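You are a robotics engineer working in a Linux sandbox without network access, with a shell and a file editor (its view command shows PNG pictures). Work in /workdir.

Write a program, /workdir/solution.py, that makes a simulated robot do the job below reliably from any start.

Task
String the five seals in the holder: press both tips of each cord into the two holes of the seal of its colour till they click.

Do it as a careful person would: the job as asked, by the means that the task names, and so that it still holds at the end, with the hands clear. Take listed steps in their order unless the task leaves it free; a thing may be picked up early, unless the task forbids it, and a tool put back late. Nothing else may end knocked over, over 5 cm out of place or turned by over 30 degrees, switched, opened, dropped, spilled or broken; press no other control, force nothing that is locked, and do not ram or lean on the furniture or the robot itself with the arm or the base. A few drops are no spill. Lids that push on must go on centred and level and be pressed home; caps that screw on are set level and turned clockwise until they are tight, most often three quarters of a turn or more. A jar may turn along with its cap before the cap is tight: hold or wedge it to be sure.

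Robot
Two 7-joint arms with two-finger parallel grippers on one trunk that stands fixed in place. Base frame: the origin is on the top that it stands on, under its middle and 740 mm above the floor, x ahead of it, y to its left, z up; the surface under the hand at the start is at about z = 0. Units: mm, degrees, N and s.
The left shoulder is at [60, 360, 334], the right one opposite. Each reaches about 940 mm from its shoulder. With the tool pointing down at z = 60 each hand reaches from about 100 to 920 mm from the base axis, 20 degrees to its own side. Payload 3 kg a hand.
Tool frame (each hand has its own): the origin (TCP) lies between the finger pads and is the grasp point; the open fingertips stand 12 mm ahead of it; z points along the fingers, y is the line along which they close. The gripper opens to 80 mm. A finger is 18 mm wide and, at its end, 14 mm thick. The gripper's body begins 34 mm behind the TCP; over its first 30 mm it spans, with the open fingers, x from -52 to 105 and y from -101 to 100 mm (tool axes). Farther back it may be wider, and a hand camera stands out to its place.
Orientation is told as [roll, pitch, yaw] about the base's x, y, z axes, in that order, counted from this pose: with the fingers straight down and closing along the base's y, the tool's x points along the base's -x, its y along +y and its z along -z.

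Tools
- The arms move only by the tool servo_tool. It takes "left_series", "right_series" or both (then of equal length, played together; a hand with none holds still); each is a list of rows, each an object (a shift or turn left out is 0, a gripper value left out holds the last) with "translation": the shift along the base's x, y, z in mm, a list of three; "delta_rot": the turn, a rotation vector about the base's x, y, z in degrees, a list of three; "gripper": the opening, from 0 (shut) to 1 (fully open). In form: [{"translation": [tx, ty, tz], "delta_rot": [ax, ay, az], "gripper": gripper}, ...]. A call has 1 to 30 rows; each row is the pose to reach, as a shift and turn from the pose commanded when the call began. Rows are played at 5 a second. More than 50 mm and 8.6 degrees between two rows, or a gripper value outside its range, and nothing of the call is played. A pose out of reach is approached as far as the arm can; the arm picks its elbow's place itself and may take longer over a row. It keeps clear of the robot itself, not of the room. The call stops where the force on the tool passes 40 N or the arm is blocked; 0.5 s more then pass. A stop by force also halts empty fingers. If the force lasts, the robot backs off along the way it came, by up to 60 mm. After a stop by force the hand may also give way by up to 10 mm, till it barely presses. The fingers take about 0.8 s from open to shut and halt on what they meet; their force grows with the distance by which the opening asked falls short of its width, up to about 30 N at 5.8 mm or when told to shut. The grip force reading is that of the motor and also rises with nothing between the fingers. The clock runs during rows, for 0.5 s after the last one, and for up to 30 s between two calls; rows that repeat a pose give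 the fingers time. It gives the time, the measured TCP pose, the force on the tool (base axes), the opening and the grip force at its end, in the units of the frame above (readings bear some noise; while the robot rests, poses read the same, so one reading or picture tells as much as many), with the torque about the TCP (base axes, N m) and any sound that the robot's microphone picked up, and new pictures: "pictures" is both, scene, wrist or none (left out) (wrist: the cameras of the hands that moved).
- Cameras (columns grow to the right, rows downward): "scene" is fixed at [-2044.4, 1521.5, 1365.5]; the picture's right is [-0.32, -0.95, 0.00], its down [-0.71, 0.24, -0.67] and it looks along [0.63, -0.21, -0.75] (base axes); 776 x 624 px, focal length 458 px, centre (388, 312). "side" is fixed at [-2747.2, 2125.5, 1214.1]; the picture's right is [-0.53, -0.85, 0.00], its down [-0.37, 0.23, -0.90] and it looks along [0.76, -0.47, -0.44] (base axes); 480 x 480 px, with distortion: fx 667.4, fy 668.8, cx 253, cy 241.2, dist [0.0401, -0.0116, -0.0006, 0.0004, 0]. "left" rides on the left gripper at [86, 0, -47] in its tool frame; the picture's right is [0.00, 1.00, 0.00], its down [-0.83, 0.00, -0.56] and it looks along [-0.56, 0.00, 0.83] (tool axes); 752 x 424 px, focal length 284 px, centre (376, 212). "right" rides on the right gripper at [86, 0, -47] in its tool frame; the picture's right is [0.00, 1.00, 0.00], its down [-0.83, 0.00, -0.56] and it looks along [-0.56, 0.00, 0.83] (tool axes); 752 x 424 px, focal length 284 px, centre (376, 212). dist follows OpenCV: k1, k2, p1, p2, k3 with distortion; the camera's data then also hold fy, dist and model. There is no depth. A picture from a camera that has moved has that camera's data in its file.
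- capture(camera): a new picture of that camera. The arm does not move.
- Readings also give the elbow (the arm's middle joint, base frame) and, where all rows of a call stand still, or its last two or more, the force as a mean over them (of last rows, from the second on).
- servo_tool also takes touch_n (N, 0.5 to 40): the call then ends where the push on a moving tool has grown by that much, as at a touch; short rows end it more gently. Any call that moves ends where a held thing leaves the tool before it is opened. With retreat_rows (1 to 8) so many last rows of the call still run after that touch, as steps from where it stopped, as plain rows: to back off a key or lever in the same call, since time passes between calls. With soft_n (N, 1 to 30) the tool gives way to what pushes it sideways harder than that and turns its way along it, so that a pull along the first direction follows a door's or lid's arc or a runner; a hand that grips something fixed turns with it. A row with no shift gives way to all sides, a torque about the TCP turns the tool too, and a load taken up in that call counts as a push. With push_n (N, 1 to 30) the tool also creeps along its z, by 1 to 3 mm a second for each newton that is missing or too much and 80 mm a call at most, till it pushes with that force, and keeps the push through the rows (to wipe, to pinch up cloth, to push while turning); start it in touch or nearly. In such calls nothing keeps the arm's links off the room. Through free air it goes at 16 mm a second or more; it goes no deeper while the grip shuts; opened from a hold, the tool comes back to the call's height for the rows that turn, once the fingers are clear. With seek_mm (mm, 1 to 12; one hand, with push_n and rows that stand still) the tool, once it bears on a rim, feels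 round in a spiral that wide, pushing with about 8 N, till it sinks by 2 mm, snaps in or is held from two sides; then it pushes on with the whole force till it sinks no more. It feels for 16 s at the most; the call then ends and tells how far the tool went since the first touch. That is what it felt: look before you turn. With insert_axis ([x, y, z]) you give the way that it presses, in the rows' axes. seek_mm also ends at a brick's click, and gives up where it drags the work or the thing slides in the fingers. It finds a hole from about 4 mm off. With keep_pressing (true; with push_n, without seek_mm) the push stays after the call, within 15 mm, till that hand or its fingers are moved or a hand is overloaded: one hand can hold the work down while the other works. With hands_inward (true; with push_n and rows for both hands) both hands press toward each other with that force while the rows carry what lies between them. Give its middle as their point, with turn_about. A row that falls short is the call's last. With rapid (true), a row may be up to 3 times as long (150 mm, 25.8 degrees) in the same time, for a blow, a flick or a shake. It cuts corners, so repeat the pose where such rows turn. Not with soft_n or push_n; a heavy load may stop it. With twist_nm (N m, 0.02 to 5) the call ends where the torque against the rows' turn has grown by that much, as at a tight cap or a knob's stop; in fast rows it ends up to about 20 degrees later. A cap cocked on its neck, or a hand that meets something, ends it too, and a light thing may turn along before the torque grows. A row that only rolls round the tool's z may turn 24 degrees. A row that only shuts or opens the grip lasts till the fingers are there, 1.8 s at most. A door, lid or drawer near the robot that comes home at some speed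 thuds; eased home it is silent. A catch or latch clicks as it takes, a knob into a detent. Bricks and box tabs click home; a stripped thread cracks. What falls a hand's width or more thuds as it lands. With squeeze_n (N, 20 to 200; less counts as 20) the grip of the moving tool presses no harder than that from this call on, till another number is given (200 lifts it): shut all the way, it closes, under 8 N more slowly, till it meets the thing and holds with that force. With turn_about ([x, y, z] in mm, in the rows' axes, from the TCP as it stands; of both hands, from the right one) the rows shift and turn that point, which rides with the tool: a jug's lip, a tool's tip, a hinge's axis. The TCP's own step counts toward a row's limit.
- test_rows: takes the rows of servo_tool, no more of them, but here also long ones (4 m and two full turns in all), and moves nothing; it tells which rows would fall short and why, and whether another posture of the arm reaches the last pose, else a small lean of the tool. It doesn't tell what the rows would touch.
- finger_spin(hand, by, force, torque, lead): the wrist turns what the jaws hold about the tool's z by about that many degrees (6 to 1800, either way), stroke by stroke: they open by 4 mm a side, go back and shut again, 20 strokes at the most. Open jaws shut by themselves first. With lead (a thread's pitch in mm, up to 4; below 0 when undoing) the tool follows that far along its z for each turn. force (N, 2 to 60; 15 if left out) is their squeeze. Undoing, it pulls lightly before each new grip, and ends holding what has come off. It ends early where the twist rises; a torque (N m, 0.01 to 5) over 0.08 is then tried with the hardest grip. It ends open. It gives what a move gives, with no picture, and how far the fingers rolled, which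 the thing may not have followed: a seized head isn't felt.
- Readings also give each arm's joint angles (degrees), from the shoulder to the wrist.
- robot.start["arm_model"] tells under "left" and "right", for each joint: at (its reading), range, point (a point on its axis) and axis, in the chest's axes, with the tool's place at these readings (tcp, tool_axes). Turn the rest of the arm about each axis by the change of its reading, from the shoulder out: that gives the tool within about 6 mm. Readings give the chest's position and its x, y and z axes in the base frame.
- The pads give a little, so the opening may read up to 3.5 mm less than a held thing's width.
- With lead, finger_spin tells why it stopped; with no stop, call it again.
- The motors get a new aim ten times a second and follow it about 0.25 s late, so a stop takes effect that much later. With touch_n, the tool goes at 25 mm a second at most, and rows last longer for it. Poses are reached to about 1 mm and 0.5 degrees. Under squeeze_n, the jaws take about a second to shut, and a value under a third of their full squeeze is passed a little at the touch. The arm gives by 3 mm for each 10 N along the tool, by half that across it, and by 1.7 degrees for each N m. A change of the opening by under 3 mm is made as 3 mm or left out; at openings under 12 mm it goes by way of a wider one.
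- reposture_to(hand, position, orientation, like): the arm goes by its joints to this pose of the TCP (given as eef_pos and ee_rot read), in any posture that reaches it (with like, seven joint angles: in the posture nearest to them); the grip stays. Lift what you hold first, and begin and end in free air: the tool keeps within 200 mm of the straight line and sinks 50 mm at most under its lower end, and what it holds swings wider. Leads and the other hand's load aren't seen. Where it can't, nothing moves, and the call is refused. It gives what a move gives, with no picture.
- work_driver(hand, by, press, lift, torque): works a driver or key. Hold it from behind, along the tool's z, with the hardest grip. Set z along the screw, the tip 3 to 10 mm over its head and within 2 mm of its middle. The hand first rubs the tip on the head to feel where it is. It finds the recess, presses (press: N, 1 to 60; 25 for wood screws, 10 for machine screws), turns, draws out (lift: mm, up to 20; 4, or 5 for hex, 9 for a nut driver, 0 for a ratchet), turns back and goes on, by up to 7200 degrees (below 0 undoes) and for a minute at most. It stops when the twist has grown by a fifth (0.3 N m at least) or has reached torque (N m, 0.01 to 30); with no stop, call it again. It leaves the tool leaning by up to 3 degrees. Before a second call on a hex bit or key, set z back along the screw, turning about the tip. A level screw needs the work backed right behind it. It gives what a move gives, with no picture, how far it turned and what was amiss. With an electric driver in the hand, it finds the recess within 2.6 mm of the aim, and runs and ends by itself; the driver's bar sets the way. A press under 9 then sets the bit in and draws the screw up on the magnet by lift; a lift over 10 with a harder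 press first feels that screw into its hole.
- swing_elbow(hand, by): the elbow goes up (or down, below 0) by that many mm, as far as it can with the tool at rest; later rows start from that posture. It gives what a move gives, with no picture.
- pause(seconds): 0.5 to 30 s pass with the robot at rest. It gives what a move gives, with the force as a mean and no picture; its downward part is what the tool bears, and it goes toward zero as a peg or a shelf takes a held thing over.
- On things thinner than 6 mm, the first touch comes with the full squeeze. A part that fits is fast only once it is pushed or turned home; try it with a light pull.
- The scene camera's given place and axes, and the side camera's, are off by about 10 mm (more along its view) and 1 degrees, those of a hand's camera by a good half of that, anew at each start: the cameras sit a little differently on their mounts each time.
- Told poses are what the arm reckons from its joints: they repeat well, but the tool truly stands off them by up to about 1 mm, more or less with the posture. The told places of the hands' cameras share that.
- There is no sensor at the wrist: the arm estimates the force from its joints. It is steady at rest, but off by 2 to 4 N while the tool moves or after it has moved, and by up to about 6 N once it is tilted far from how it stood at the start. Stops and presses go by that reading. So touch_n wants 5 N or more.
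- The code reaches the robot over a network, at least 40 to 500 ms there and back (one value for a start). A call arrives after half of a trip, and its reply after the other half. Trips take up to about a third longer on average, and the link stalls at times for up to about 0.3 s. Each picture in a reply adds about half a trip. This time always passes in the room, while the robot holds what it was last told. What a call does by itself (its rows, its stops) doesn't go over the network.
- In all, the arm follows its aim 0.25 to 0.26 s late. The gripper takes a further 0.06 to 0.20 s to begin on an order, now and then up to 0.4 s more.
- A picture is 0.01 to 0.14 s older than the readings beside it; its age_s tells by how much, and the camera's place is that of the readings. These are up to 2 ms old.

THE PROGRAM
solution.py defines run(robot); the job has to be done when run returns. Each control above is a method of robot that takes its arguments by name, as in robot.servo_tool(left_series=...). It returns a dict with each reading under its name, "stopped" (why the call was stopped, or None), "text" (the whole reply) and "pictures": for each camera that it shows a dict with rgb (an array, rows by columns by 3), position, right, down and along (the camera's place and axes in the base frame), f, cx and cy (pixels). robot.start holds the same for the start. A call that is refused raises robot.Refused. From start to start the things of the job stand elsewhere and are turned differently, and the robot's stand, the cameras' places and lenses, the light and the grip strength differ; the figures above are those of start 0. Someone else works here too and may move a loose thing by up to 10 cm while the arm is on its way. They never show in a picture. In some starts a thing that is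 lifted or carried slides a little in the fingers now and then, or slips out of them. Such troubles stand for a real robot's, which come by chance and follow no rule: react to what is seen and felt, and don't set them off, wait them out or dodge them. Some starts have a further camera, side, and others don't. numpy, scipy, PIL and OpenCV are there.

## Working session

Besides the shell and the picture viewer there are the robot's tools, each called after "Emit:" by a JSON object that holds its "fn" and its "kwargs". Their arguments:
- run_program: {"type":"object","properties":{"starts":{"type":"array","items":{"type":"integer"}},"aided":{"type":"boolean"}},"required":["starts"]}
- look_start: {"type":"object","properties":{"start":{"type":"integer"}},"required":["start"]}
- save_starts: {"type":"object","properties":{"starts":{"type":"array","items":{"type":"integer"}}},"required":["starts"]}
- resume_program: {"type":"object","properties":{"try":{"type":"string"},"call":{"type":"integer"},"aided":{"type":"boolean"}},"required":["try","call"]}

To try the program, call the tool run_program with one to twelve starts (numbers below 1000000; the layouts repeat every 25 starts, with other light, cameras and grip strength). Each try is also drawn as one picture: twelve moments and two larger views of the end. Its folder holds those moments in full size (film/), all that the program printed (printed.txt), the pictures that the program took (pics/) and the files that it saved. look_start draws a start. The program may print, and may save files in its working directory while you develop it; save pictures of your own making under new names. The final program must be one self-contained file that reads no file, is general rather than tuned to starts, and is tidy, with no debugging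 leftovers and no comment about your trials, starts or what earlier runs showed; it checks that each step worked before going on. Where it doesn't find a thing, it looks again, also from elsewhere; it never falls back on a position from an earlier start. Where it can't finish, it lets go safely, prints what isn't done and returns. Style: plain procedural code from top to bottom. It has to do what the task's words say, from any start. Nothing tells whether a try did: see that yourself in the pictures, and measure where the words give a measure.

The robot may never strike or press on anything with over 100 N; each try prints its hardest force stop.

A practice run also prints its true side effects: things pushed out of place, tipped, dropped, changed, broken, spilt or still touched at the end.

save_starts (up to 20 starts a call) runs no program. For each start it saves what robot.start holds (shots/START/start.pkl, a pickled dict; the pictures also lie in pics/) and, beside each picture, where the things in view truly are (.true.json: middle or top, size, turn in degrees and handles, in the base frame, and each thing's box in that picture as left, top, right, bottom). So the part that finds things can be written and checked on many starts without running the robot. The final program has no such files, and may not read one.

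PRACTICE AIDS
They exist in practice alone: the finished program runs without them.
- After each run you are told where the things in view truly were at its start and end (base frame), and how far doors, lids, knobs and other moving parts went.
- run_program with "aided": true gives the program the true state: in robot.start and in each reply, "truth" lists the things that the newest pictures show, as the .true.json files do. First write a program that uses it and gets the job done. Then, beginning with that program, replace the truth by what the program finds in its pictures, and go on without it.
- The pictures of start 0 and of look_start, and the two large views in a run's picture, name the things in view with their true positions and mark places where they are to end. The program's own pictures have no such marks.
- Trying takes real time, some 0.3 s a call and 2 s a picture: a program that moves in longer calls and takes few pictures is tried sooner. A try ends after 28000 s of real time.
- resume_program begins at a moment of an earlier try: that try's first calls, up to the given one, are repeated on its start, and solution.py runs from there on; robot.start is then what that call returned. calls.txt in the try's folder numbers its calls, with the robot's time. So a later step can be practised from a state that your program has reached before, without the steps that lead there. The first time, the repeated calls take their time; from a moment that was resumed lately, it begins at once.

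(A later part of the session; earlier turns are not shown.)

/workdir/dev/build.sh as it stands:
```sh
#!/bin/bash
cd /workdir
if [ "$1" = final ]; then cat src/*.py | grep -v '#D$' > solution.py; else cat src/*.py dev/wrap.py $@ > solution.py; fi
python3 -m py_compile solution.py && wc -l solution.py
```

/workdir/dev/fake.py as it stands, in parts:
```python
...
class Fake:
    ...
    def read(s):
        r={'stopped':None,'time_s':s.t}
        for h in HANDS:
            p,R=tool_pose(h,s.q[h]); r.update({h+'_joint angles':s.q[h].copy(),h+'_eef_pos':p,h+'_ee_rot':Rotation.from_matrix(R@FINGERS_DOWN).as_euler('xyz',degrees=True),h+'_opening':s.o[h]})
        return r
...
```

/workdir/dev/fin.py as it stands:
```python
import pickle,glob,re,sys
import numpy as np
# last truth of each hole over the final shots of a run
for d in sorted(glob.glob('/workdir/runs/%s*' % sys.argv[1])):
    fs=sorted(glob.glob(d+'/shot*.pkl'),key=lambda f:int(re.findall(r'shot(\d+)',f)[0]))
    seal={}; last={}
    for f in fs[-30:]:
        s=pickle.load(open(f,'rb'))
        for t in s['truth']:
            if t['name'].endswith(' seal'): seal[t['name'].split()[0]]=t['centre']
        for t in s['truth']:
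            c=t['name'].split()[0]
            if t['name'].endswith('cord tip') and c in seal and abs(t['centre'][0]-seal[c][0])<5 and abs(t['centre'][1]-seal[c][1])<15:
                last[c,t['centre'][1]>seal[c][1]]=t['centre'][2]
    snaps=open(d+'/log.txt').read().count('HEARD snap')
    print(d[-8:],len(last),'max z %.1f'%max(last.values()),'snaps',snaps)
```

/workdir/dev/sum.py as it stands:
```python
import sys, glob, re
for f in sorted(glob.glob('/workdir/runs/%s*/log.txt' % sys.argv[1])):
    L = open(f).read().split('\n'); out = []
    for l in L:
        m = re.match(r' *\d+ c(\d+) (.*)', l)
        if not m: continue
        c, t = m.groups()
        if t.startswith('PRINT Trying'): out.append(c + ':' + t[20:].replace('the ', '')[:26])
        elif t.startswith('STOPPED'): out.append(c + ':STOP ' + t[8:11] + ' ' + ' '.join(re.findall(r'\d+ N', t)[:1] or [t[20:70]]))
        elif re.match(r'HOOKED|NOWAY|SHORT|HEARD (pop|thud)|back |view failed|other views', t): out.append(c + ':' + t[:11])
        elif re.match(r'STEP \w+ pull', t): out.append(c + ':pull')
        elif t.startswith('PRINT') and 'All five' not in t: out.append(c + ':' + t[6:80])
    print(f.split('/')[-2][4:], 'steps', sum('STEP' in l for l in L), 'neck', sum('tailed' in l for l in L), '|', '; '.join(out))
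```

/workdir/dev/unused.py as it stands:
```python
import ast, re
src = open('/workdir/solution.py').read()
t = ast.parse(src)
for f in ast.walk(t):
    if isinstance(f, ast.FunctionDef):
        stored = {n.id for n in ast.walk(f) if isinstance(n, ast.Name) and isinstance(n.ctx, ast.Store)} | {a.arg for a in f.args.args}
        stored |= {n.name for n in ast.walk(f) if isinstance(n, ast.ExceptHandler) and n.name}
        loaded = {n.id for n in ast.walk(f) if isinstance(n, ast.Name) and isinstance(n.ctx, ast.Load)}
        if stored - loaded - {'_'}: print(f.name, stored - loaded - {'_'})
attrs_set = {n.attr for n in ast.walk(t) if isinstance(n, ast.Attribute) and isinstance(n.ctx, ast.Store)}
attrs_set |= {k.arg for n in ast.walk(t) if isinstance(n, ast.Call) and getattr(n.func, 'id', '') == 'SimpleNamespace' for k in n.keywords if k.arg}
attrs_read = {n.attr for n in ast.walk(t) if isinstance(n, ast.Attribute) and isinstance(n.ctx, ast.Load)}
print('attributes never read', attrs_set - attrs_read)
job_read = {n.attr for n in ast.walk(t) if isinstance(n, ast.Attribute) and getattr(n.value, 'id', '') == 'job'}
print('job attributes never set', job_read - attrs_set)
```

```bash
cd /workdir && dev/build.sh && wc -l solution.py && python3 -c "import ast;ast.parse(open('solution.py').read())" && ls src dev && diff -r /tmp/src037 src | head -150
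```

```text
2111 solution.py
2111 solution.py
dev:
aims.py
base.py
build.sh
col.py
data.py
drag.py
ds.py
exp.py
exp2.py
exp3.py
exp4.py
exp5.py
exp6.py
exp7.py
exp8.py
exp9.py
fake.py
fin.py
fp.py
frompics.py
gapset.py
heldpics.py
kin.py
last.py
layouts.pkl
lg.sh
mont.py
mounts_cam.pkl
mounts_eef.pkl
names.py
off.py
offf.py
pic.py
pinches.py
probe.py
probes.py
seat.py
starts.pkl
sub.py
sum.py
surveys.py
tails.py
track.py
unused.py
ways.py
wrap.py

src:
10_head.py
20_kin.py
30_motion.py
40_camera.py
45_tips.py
50_survey.py
60_plan.py
70_act.py
80_run.py
diff -r /tmp/src037/10_head.py src/10_head.py
8c8
< from itertools import combinations, islice, product
---
> from itertools import combinations, islice, permutations, product
diff -r /tmp/src037/50_survey.py src/50_survey.py
125c125,127
<     """Keeps a new map of the cords, and notes those that lie otherwise than on the last one."""
---
>     """Keeps a new map of the cords, notes those that have moved, and how plainly each passes over each other one.
> 
>     A picture often leaves that in doubt, but a cord that has lain still cannot have come to lie on top."""
127c129,132
<     job.ink, job.breaks = ink, {colour: breaks_in(ink[colour]) for colour in COLOURS}
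---
>     job.ink, breaks = ink, {colour: breaks_in(ink[colour]) for colour in COLOURS}
>     seen = {(upper, lower): (ink[upper] * breaks[lower]).sum() for upper, lower in permutations(COLOURS, 2)}
>     job.over = {(upper, lower): plainness for (upper, lower), plainness in seen.items()
>                 if ((upper, lower) in job.over or upper in job.stirred) and plainness + seen[lower, upper] > 0.05}
diff -r /tmp/src037/60_plan.py src/60_plan.py
231c231
<     return {other: ((job.ink[other] * job.breaks[colour]).sum(), (job.ink[colour] * job.breaks[other]).sum())
---
>     return {other: (job.over.get((other, colour), 0), job.over.get((colour, other), 0))
diff -r /tmp/src037/70_act.py src/70_act.py
204a205
>         job.over = {(upper, lower): seen for (upper, lower), seen in job.over.items() if lower != held.colour}
diff -r /tmp/src037/80_run.py src/80_run.py
8c8
<                            mount={hand: np.zeros(6) for hand in HANDS}, holes={}, tips={}, ink=None, breaks=None,
---
>                            mount={hand: np.zeros(6) for hand in HANDS}, holes={}, tips={}, ink=None, over={},
13,14c13,14
<                            clicked=False, popped=False, stirred=set(), lost=set(), gaping=set(), unheard=set(),
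<                            seen_home=set(), dragged={colour: set() for colour in COLOURS})
---
>                            clicked=False, popped=False, stirred=set(COLOURS), lost=set(), gaping=set(),
>                            unheard=set(), seen_home=set())
37c37
<     """A step that lifts away a loose cord which a half-strung one has dragged along, if that is easy, or None.
---
>     """A step that lifts away a loose cord which a half-strung one has dragged or passes under, if that is easy.
39,43c39,41
<     Else the second tip would close the loop round that cord, which could then draw the seal out of the holder.
<     A cord that was dragged in an earlier step counts as long as it seems to pass over the other."""
<     job.dragged[colour] |= job.stirred
<     hooked = [other for other, (over, _) in crossings(job, colour).items() if other in job.dragged[colour]
<               and not job.filled[other] and (other in job.stirred or over > PLAIN_CROSSING)]
---
>     Else the second tip would close the loop round that cord, which could then draw the seal out of the holder."""
>     hooked = [other for other, (over, _) in crossings(job, colour).items()
>               if not job.filled[other] and (other in job.stirred or over > PLAIN_CROSSING)]
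45d42
<         job.dragged[colour].remove(other)
57c54
<     job.stirred = set()
---
>     job.stirred = {step.colour}
```

Emit:
{"fn": "run_program", "kwargs": {"starts": [337,312,862,887,870,342,338,345,344,713,547,867], "aided": true}}

```text
start 337: the program ran to its end; ended at 1170 s after 926 calls; force stops 0; side effects: none; picture: runs/038_start337/film.png
truly, at the start (base frame, mm): red cord middle [125.0, -63.0, 2.0]; red cord tip middle [185.0, -49.0, 4.0], turned -74.0 degrees; red cord tip middle [196.0, -86.0, 4.0], turned -74.0 degrees; gold cord middle [139.0, 169.0, 2.0]; gold cord tip middle [210.0, 165.0, 4.0], turned -78.0 degrees; blue cord middle [49.0, -103.0, 2.0]; blue cord tip middle [119.0, -109.0, 4.0], turned -111.0 degrees; blue cord tip middle [106.0, -145.0, 4.0], turned -111.0 degrees; green cord middle [108.0, 84.0, 3.0]; green cord tip middle [175.0, 82.0, 4.0], turned -68.0 degrees; green cord tip middle [155.0, 39.0, 4.0], turned -95.0 degrees; white cord middle [129.0, 62.0, 4.0]; white cord tip middle [181.0, 94.0, 4.0], turned -99.0 degrees; seal chart middle [479.0, 91.0, 89.0], turned -95.0 degrees; red seal middle [271.0, 190.0, 31.0], turned -90.0 degrees; white seal middle [271.0, -130.0, 31.0], turned -90.0 degrees
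truly, at the end (base frame, mm): red cord middle [253.0, 221.0, 65.0]; red cord tip middle [271.0, 201.0, 60.0], turned -81.0 degrees; red cord tip middle [271.0, 180.0, 60.0], turned 107.0 degrees; gold cord middle [254.0, 100.0, 58.0]; gold cord tip middle [271.0, 121.0, 60.0], turned -74.0 degrees; blue cord middle [236.0, 34.0, 57.0]; blue cord tip middle [271.0, 40.0, 60.0], turned -19.0 degrees; blue cord tip middle [271.0, 19.0, 60.0], turned -107.0 degrees; green cord middle [263.0, -19.0, 64.0]; green cord tip middle [271.0, -39.0, 60.0], turned -125.0 degrees; green cord tip middle [271.0, -60.0, 60.0], turned 155.0 degrees; white cord middle [291.0, -100.0, 56.0]; white cord tip middle [271.0, -140.0, 60.0], turned 107.0 degrees; white cord tip middle [271.0, -119.0, 60.0], turned 106.0 degrees; green cord cone middle [556.0, -470.0, 84.0], turned -90.0 degrees; white cord cone middle [506.0, -590.0, 84.0], turned -90.0 degrees
All five seals are strung.

start 312: the program ran to its end; ended at 1607 s after 1033 calls; force stops 0; side effects: none; picture: runs/038_start312/film.png
truly, at the start (base frame, mm): red cord middle [125.0, -63.0, 2.0]; gold cord middle [139.0, 169.0, 2.0]; blue cord middle [49.0, -103.0, 2.0]; blue cord tip middle [119.0, -109.0, 4.0], turned -111.0 degrees; green cord middle [108.0, 84.0, 3.0]; green cord tip middle [175.0, 82.0, 4.0], turned -68.0 degrees; white cord middle [129.0, 62.0, 4.0]; white cord tip middle [210.0, 46.0, 4.0], turned -98.0 degrees; seal chart middle [479.0, 91.0, 89.0], turned -95.0 degrees; box of seals middle [516.0, 600.0, 50.0], turned -85.0 degrees; white seal middle [271.0, -130.0, 31.0], turned -90.0 degrees; green seal middle [271.0, -50.0, 31.0], turned -90.0 degrees; green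 cord cone middle [556.0, -470.0, 84.0], turned -90.0 degrees; red seal middle [271.0, 190.0, 31.0], turned -90.0 degrees; blue seal middle [271.0, 30.0, 31.0], turned -90.0 degrees; gold seal middle [271.0, 110.0, 31.0], turned -90.0 degrees
truly, at the end (base frame, mm): red cord middle [256.0, 182.0, 58.0]; red cord tip middle [272.0, 180.0, 60.0], turned -117.0 degrees; red cord tip middle [271.0, 200.0, 60.0], turned 145.0 degrees; gold cord middle [256.0, 100.0, 57.0]; gold cord tip middle [271.0, 100.0, 60.0], turned -120.0 degrees; gold cord tip middle [271.0, 121.0, 60.0], turned -72.0 degrees; blue cord middle [239.0, 34.0, 55.0]; blue cord tip middle [271.0, 20.0, 60.0], turned 107.0 degrees; blue cord tip middle [271.0, 41.0, 60.0], turned -29.0 degrees; green cord middle [236.0, -59.0, 65.0]; green cord tip middle [271.0, -39.0, 60.0], turned -123.0 degrees; green cord tip middle [271.0, -60.0, 60.0], turned -117.0 degrees; white cord middle [240.0, -137.0, 66.0]; white cord tip middle [271.0, -120.0, 60.0], turned 106.0 degrees; white cord tip middle [271.0, -141.0, 60.0], turned 16.0 degrees; green cord cone middle [556.0, -470.0, 84.0], turned -90.0 degrees
All five seals are strung.

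start 862: the program ran to its end; ended at 1732 s after 1190 calls; force stops 0; side effects: none; picture: runs/038_start862/film.png
truly, at the start (base frame, mm): box of seals middle [516.0, 600.0, 50.0], turned -85.0 degrees; seal chart middle [479.0, 90.0, 89.0], turned -95.0 degrees; white seal middle [271.0, -130.0, 31.0], turned -90.0 degrees; green seal middle [271.0, -50.0, 31.0], turned -90.0 degrees; blue seal middle [271.0, 30.0, 31.0], turned -90.0 degrees; red seal middle [271.0, 190.0, 31.0], turned -90.0 degrees; green cord cone middle [556.0, -470.0, 84.0], turned -90.0 degrees
truly, at the end (base frame, mm): red cord middle [278.0, 223.0, 64.0]; red cord tip middle [271.0, 200.0, 60.0], turned 75.0 degrees; red cord tip middle [271.0, 179.0, 60.0], turned 71.0 degrees; gold cord middle [274.0, 140.0, 69.0]; gold cord tip middle [271.0, 99.0, 60.0], turned -57.0 degrees; blue cord middle [241.0, 46.0, 59.0]; blue cord tip middle [271.0, 40.0, 60.0], turned 27.0 degrees; blue cord tip middle [271.0, 19.0, 60.0], turned -108.0 degrees; green cord middle [243.0, -31.0, 61.0]; green cord tip middle [271.0, -61.0, 60.0], turned -73.0 degrees; green cord tip middle [271.0, -40.0, 60.0], turned -125.0 degrees; white cord middle [253.0, -99.0, 67.0]; white cord tip middle [271.0, -141.0, 61.0], turned -26.0 degrees; white cord tip middle [271.0, -120.0, 60.0], turned 152.0 degrees; green cord cone middle [556.0, -470.0, 84.0], turned -90.0 degrees; white cord cone middle [506.0, -590.0, 84.0], turned -90.0 degrees
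All five seals are strung.

start 887: the program ran to its end; ended at 1295 s after 1041 calls; force stops 0; side effects: none; picture: runs/038_start887/film.png
truly, at the start (base frame, mm): red cord middle [125.0, -63.0, 2.0]; gold cord middle [139.0, 169.0, 2.0]; blue cord middle [48.0, -103.0, 2.0]; blue cord tip middle [119.0, -109.0, 4.0], turned -111.0 degrees; blue cord tip middle [106.0, -145.0, 4.0], turned -111.0 degrees; green cord middle [108.0, 84.0, 3.0]; green cord tip middle [175.0, 82.0, 4.0], turned -68.0 degrees; white cord middle [129.0, 62.0, 4.0]; white cord tip middle [181.0, 94.0, 4.0], turned -99.0 degrees; seal chart middle [479.0, 90.0, 89.0], turned -95.0 degrees; box of seals middle [516.0, 600.0, 50.0], turned -85.0 degrees; red seal middle [271.0, 190.0, 31.0], turned -90.0 degrees; green cord cone middle [556.0, -470.0, 84.0], turned -90.0 degrees; white seal middle [271.0, -130.0, 31.0], turned -90.0 degrees; green seal middle [271.0, -50.0, 31.0], turned -90.0 degrees; gold seal middle [271.0, 110.0, 31.0], turned -90.0 degrees
truly, at the end (base frame, mm): red cord middle [282.0, 224.0, 65.0]; red cord tip middle [271.0, 201.0, 60.0], turned 144.0 degrees; red cord tip middle [271.0, 180.0, 60.0], turned -164.0 degrees; gold cord middle [267.0, 115.0, 67.0]; gold cord tip middle [271.0, 100.0, 60.0], turned 151.0 degrees; gold cord tip middle [271.0, 121.0, 60.0], turned -117.0 degrees; blue cord middle [239.0, 27.0, 61.0]; blue cord tip middle [271.0, 20.0, 60.0], turned -28.0 degrees; blue cord tip middle [271.0, 41.0, 60.0], turned -28.0 degrees; green cord middle [247.0, -27.0, 61.0]; green cord tip middle [271.0, -61.0, 60.0], turned -101.0 degrees; green cord tip middle [271.0, -40.0, 60.0], turned 170.0 degrees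; white cord middle [237.0, -142.0, 65.0]; white cord tip middle [271.0, -140.0, 60.0], turned 17.0 degrees; white cord tip middle [271.0, -119.0, 60.0], turned 17.0 degrees; green cord cone middle [556.0, -470.0, 84.0], turned -90.0 degrees
All five seals are strung.

start 870: the program ran to its end; ended at 1239 s after 996 calls; force stops 0; side effects: none; picture: runs/038_start870/film.png
truly, at the start (base frame, mm): box of seals middle [516.0, 600.0, 50.0], turned -85.0 degrees; seal chart middle [483.0, 83.0, 89.0], turned -109.0 degrees; red seal middle [271.0, 190.0, 31.0], turned -90.0 degrees; green cord cone middle [556.0, -470.0, 84.0], turned -90.0 degrees; white seal middle [271.0, -130.0, 31.0], turned -90.0 degrees
truly, at the end (base frame, mm): red cord middle [287.0, 158.0, 67.0]; red cord tip middle [271.0, 179.0, 60.0], turned 57.0 degrees; red cord tip middle [271.0, 200.0, 60.0], turned -34.0 degrees; gold cord middle [249.0, 80.0, 67.0]; gold cord tip middle [271.0, 100.0, 60.0], turned -20.0 degrees; gold cord tip middle [271.0, 121.0, 60.0], turned 18.0 degrees; blue cord middle [251.0, 56.0, 58.0]; blue cord tip middle [271.0, 41.0, 60.0], turned -167.0 degrees; blue cord tip middle [271.0, 20.0, 60.0], turned 106.0 degrees; green cord middle [266.0, -75.0, 68.0]; green cord tip middle [271.0, -60.0, 60.0], turned -117.0 degrees; green cord tip middle [271.0, -39.0, 60.0], turned 145.0 degrees; white cord middle [248.0, -153.0, 61.0]; white cord tip middle [271.0, -141.0, 60.0], turned -107.0 degrees; white cord tip middle [271.0, -120.0, 60.0], turned 119.0 degrees; green cord cone middle [556.0, -470.0, 84.0], turned -90.0 degrees
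All five seals are strung.

start 342: the program ran to its end; ended at 1560 s after 1025 calls; force stops 0; side effects: none; picture: runs/038_start342/film.png
truly, at the start (base frame, mm): seal chart middle [477.0, -101.0, 89.0], turned -110.0 degrees; box of seals middle [516.0, 600.0, 50.0], turned -85.0 degrees; green seal middle [271.0, -50.0, 31.0], turned -90.0 degrees; white seal middle [271.0, -130.0, 31.0], turned -90.0 degrees; blue seal middle [271.0, 30.0, 31.0], turned -90.0 degrees; gold seal middle [271.0, 110.0, 31.0], turned -90.0 degrees
truly, at the end (base frame, mm): red cord middle [238.0, 189.0, 61.0]; red cord tip middle [271.0, 180.0, 60.0], turned 61.0 degrees; red cord tip middle [272.0, 201.0, 60.0], turned -34.0 degrees; gold cord middle [234.0, 110.0, 65.0]; gold cord tip middle [270.0, 99.0, 60.0], turned -74.0 degrees; gold cord tip middle [271.0, 120.0, 60.0], turned -73.0 degrees; blue cord middle [250.0, 43.0, 45.0]; blue cord tip middle [271.0, 40.0, 60.0], turned 102.0 degrees; blue cord tip middle [271.0, 19.0, 60.0], turned -107.0 degrees; green cord middle [245.0, -49.0, 61.0]; green cord tip middle [271.0, -60.0, 60.0], turned 163.0 degrees; green cord tip middle [271.0, -39.0, 60.0], turned 29.0 degrees; white cord middle [246.0, -147.0, 61.0]; white cord tip middle [271.0, -120.0, 60.0], turned -130.0 degrees; white cord tip middle [271.0, -141.0, 60.0], turned -167.0 degrees; green cord cone middle [556.0, -470.0, 84.0], turned -90.0 degrees
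All five seals are strung.

start 338: the program ran to its end; ended at 1169 s after 941 calls; force stops 0; side effects: none; picture: runs/038_start338/film.png
truly, at the start (base frame, mm): seal chart middle [481.0, 14.0, 89.0], turned -114.0 degrees; box of seals middle [516.0, 600.0, 50.0], turned -85.0 degrees; green seal middle [271.0, -50.0, 31.0], turned -90.0 degrees; white seal middle [271.0, -130.0, 31.0], turned -90.0 degrees; green cord cone middle [556.0, -470.0, 84.0], turned -90.0 degrees
truly, at the end (base frame, mm): red cord middle [236.0, 200.0, 61.0]; red cord tip middle [272.0, 200.0, 60.0], turned -59.0 degrees; red cord tip middle [272.0, 179.0, 60.0], turned -110.0 degrees; gold cord middle [247.0, 136.0, 61.0]; gold cord tip middle [271.0, 99.0, 60.0], turned 119.0 degrees; blue cord middle [252.0, 55.0, 59.0]; blue cord tip middle [271.0, 40.0, 60.0], turned 144.0 degrees; green cord middle [236.0, -47.0, 61.0]; green cord tip middle [271.0, -60.0, 60.0], turned -74.0 degrees; green cord tip middle [271.0, -39.0, 61.0], turned -164.0 degrees; white cord middle [253.0, -103.0, 63.0]; white cord tip middle [271.0, -120.0, 60.0], turned 110.0 degrees; white cord tip middle [271.0, -141.0, 60.0], turned -64.0 degrees; green cord cone middle [556.0, -470.0, 84.0], turned -90.0 degrees; white cord cone middle [506.0, -590.0, 84.0], turned -90.0 degrees; box of seals middle [516.0, 600.0, 50.0], turned -85.0 degrees
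All five seals are strung.

start 345: the program ran to its end; ended at 1372 s after 968 calls; force stops 0; side effects: none; picture: runs/038_start345/film.png
truly, at the start (base frame, mm): white seal middle [271.0, -130.0, 31.0], turned -90.0 degrees; seal chart middle [483.0, 83.0, 89.0], turned -109.0 degrees; green seal middle [271.0, -50.0, 31.0], turned -90.0 degrees; box of seals middle [516.0, 600.0, 50.0], turned -85.0 degrees; red seal middle [271.0, 190.0, 31.0], turned -90.0 degrees; gold seal middle [271.0, 110.0, 31.0], turned -90.0 degrees; green cord cone middle [556.0, -470.0, 84.0], turned -90.0 degrees
truly, at the end (base frame, mm): red cord middle [286.0, 156.0, 67.0]; red cord tip middle [271.0, 179.0, 60.0], turned 55.0 degrees; red cord tip middle [271.0, 200.0, 60.0], turned -32.0 degrees; gold cord middle [263.0, 70.0, 73.0]; gold cord tip middle [271.0, 100.0, 60.0], turned 10.0 degrees; gold cord tip middle [271.0, 121.0, 60.0], turned 17.0 degrees; blue cord middle [245.0, 33.0, 56.0]; blue cord tip middle [271.0, 20.0, 60.0], turned -70.0 degrees; blue cord tip middle [271.0, 41.0, 60.0], turned -72.0 degrees; green cord middle [234.0, -52.0, 64.0]; green cord tip middle [271.0, -40.0, 60.0], turned -80.0 degrees; green cord tip middle [271.0, -61.0, 60.0], turned -163.0 degrees; white cord middle [291.0, -104.0, 68.0]; white cord tip middle [271.0, -120.0, 60.0], turned -15.0 degrees; white cord tip middle [271.0, -141.0, 60.0], turned 118.0 degrees; green cord cone middle [556.0, -470.0, 84.0], turned -90.0 degrees
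All five seals are strung.

start 344: the program ran to its end; ended at 1118 s after 926 calls; force stops 0; side effects: none; picture: runs/038_start344/film.png
truly, at the start (base frame, mm): seal chart middle [492.0, -48.0, 89.0], turned -76.0 degrees; box of seals middle [516.0, 600.0, 50.0], turned -85.0 degrees; gold seal middle [271.0, 110.0, 31.0], turned -90.0 degrees
truly, at the end (base frame, mm): red cord middle [238.0, 201.0, 66.0]; red cord tip middle [271.0, 201.0, 60.0], turned -125.0 degrees; red cord tip middle [271.0, 180.0, 60.0], turned 108.0 degrees; gold cord middle [249.0, 122.0, 60.0]; gold cord tip middle [271.0, 100.0, 60.0], turned 163.0 degrees; blue cord middle [279.0, 45.0, 68.0]; blue cord tip middle [271.0, 40.0, 60.0], turned -101.0 degrees; blue cord tip middle [271.0, 19.0, 60.0], turned -101.0 degrees; green cord middle [259.0, -54.0, 63.0]; green cord tip middle [271.0, -40.0, 60.0], turned 62.0 degrees; green cord tip middle [271.0, -61.0, 60.0], turned 14.0 degrees; white cord middle [291.0, -103.0, 65.0]; white cord tip middle [271.0, -141.0, 60.0], turned -63.0 degrees; white cord tip middle [271.0, -120.0, 60.0], turned 71.0 degrees; green cord cone middle [556.0, -470.0, 84.0], turned -90.0 degrees; white cord cone middle [506.0, -590.0, 84.0], turned -90.0 degrees
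All five seals are strung.

start 713: the program ran to its end; ended at 1268 s after 999 calls; force stops 0; side effects: none; picture: runs/038_start713/film.png
truly, at the start (base frame, mm): seal chart middle [481.0, 14.0, 89.0], turned -114.0 degrees; green cord cone middle [556.0, -470.0, 84.0], turned -90.0 degrees; box of seals middle [516.0, 600.0, 50.0], turned -85.0 degrees; white seal middle [271.0, -130.0, 31.0], turned -90.0 degrees; green seal middle [271.0, -50.0, 31.0], turned -90.0 degrees
truly, at the end (base frame, mm): red cord middle [237.0, 183.0, 62.0]; red cord tip middle [271.0, 200.0, 60.0], turned -123.0 degrees; red cord tip middle [271.0, 179.0, 60.0], turned 16.0 degrees; gold cord middle [249.0, 128.0, 47.0]; gold cord tip middle [271.0, 121.0, 60.0], turned -73.0 degrees; blue cord tip middle [271.0, 41.0, 60.0], turned 153.0 degrees; green cord middle [251.0, -26.0, 57.0]; green cord tip middle [271.0, -61.0, 60.0], turned -117.0 degrees; white cord middle [236.0, -122.0, 63.0]; white cord tip middle [271.0, -140.0, 60.0], turned -49.0 degrees; white cord tip middle [271.0, -119.0, 60.0], turned -20.0 degrees; green cord cone middle [556.0, -470.0, 84.0], turned -90.0 degrees; white cord cone middle [506.0, -590.0, 84.0], turned -90.0 degrees; box of seals middle [516.0, 600.0, 50.0], turned -85.0 degrees
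All five seals are strung.

start 547: the program ran to its end; ended at 1675 s after 1036 calls; force stops 0; side effects: none; picture: runs/038_start547/film.png
truly, at the start (base frame, mm): seal chart middle [429.0, 34.0, 89.0], turned -104.0 degrees; box of seals middle [516.0, 600.0, 50.0], turned -85.0 degrees; green seal middle [271.0, -50.0, 31.0], turned -90.0 degrees; white seal middle [271.0, -130.0, 31.0], turned -90.0 degrees; blue seal middle [271.0, 30.0, 31.0], turned -90.0 degrees; gold seal middle [271.0, 110.0, 31.0], turned -90.0 degrees
truly, at the end (base frame, mm): red cord middle [246.0, 164.0, 57.0]; red cord tip middle [271.0, 179.0, 60.0], turned 11.0 degrees; red cord tip middle [271.0, 200.0, 60.0], turned -113.0 degrees; gold cord middle [237.0, 118.0, 64.0]; gold cord tip middle [271.0, 100.0, 60.0], turned -76.0 degrees; gold cord tip middle [271.0, 121.0, 60.0], turned -34.0 degrees; blue cord middle [296.0, 38.0, 59.0]; blue cord tip middle [271.0, 20.0, 60.0], turned 115.0 degrees; blue cord tip middle [271.0, 41.0, 60.0], turned -65.0 degrees; green cord middle [234.0, -55.0, 69.0]; green cord tip middle [271.0, -61.0, 60.0], turned -33.0 degrees; green cord tip middle [271.0, -40.0, 60.0], turned 155.0 degrees; white cord middle [296.0, -155.0, 68.0]; white cord tip middle [271.0, -119.0, 61.0], turned 21.0 degrees; white cord tip middle [271.0, -141.0, 60.0], turned 63.0 degrees; green cord cone middle [556.0, -470.0, 84.0], turned -90.0 degrees
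All five seals are strung.

start 867: the program ran to its end; ended at 1124 s after 930 calls; force stops 0; side effects: none; picture: runs/038_start867/film.png
truly, at the start (base frame, mm): seal chart middle [477.0, -101.0, 89.0], turned -110.0 degrees; box of seals middle [516.0, 600.0, 50.0], turned -85.0 degrees; gold seal middle [271.0, 110.0, 31.0], turned -90.0 degrees; white seal middle [271.0, -130.0, 31.0], turned -90.0 degrees; green seal middle [271.0, -50.0, 31.0], turned -90.0 degrees
truly, at the end (base frame, mm): red cord middle [237.0, 196.0, 61.0]; red cord tip middle [271.0, 180.0, 60.0], turned 17.0 degrees; red cord tip middle [271.0, 201.0, 61.0], turned -36.0 degrees; blue cord middle [245.0, 24.0, 45.0]; blue cord tip middle [271.0, 19.0, 60.0], turned 150.0 degrees; blue cord tip middle [271.0, 40.0, 60.0], turned -27.0 degrees; green cord middle [267.0, -14.0, 69.0]; green cord tip middle [271.0, -39.0, 60.0], turned 125.0 degrees; green cord tip middle [271.0, -60.0, 60.0], turned 34.0 degrees; white cord middle [247.0, -116.0, 58.0]; white cord tip middle [271.0, -140.0, 60.0], turned 109.0 degrees; white cord tip middle [271.0, -119.0, 60.0], turned -27.0 degrees; green cord cone middle [556.0, -470.0, 84.0], turned -90.0 degrees; white cord cone middle [506.0, -590.0, 84.0], turned -90.0 degrees; box of seals middle [516.0, 600.0, 50.0], turned -85.0 degrees; seal chart middle [477.0, -101.0, 89.0], turned -110.0 degrees
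All five seals are strung.
```

```bash
cd /workdir && ls runs | tail -14 && python3 dev/sum.py 038 2>&1 | tail -40
```

```text
037_start870
037_start887
038_start312
038_start337
038_start338
038_start342
038_start344
038_start345
038_start547
038_start713
038_start862
038_start867
038_start870
038_start887
start312 steps 25 neck 0 | 
start337 steps 22 neck 0 | 
start338 steps 22 neck 0 | 578:NOWAY right; 578:arm finds no way to its ne
start342 steps 25 neck 0 | 
start344 steps 22 neck 0 | 
start345 steps 23 neck 0 | 45:NOWAY right; 45:arm finds no way to its ne
start547 steps 25 neck 0 | 536:STOP rep  stopped (left hand): the held thing left the tool; 536:arm was stopped on its way
start713 steps 24 neck 0 | 
start862 steps 31 neck 1 | 413:HOOKED whit; 955:something lies under finge; 962:pull
start867 steps 22 neck 0 | 
start870 steps 24 neck 0 | 211:HEARD thud
start887 steps 25 neck 0 | 292:something lies under finge
```

```bash
cd /workdir && python3 dev/fin.py 038 2>&1 | tail -14; cat dev/build.sh; ls runs/038_start862 | head
```

```text
start312 8 max z 60.0 snaps 10
start337 8 max z 60.0 snaps 10
start338 10 max z 61.0 snaps 10
start342 10 max z 60.0 snaps 10
start344 10 max z 60.0 snaps 10
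start345 10 max z 60.0 snaps 10
start547 10 max z 61.0 snaps 10
start713 10 max z 60.0 snaps 10
start862 10 max z 61.0 snaps 10
start867 10 max z 61.0 snaps 10
start870 8 max z 60.0 snaps 10
start887 10 max z 60.0 snaps 10
#!/bin/bash
cd /workdir
if [ "$1" = final ]; then cat src/*.py | grep -v '#D$' > solution.py; else cat src/*.py dev/wrap.py $@ > solution.py; fi
python3 -m py_compile solution.py && wc -l solution.py
calls.txt
film
film.png
job031.pkl
job058.pkl
job085.pkl
job1026.pkl
job1080.pkl
job109.pkl
job1132.pkl
```

```bash
cd /workdir && cp -r src /tmp/src038 && dev/build.sh final && python3 dev/unused.py; awk 'length>120' solution.py | wc -l; wc -l solution.py; grep -n "#" solution.py | head -60
```

```text
2014 solution.py
attributes never read set()
job attributes never set set()
0
2014 solution.py
22:# The arms.
34:# The things of the job.  Places along a tip count from its middle toward the pin.
41:# A lying tip's pattern: places along and across it, each with a weight for its colour and one for brass.
53:# How the work is done.
77:# ---------------------------------------------------------------- geometry
106:# ---------------------------------------------------------------- kinematics
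198:# ---------------------------------------------------------------- clearances
326:# ---------------------------------------------------------------- planning a way
428:# ---------------------------------------------------------------- moving
559:# ---------------------------------------------------------------- pictures
629:# ---------------------------------------------------------------- seals
700:# ---------------------------------------------------------------- the chart
734:# ---------------------------------------------------------------- cords and tips
967:# ---------------------------------------------------------------- finding the things
1255:# ---------------------------------------------------------------- planning a step
1526:# ---------------------------------------------------------------- handling a tip
1862:# ---------------------------------------------------------------- the job
```

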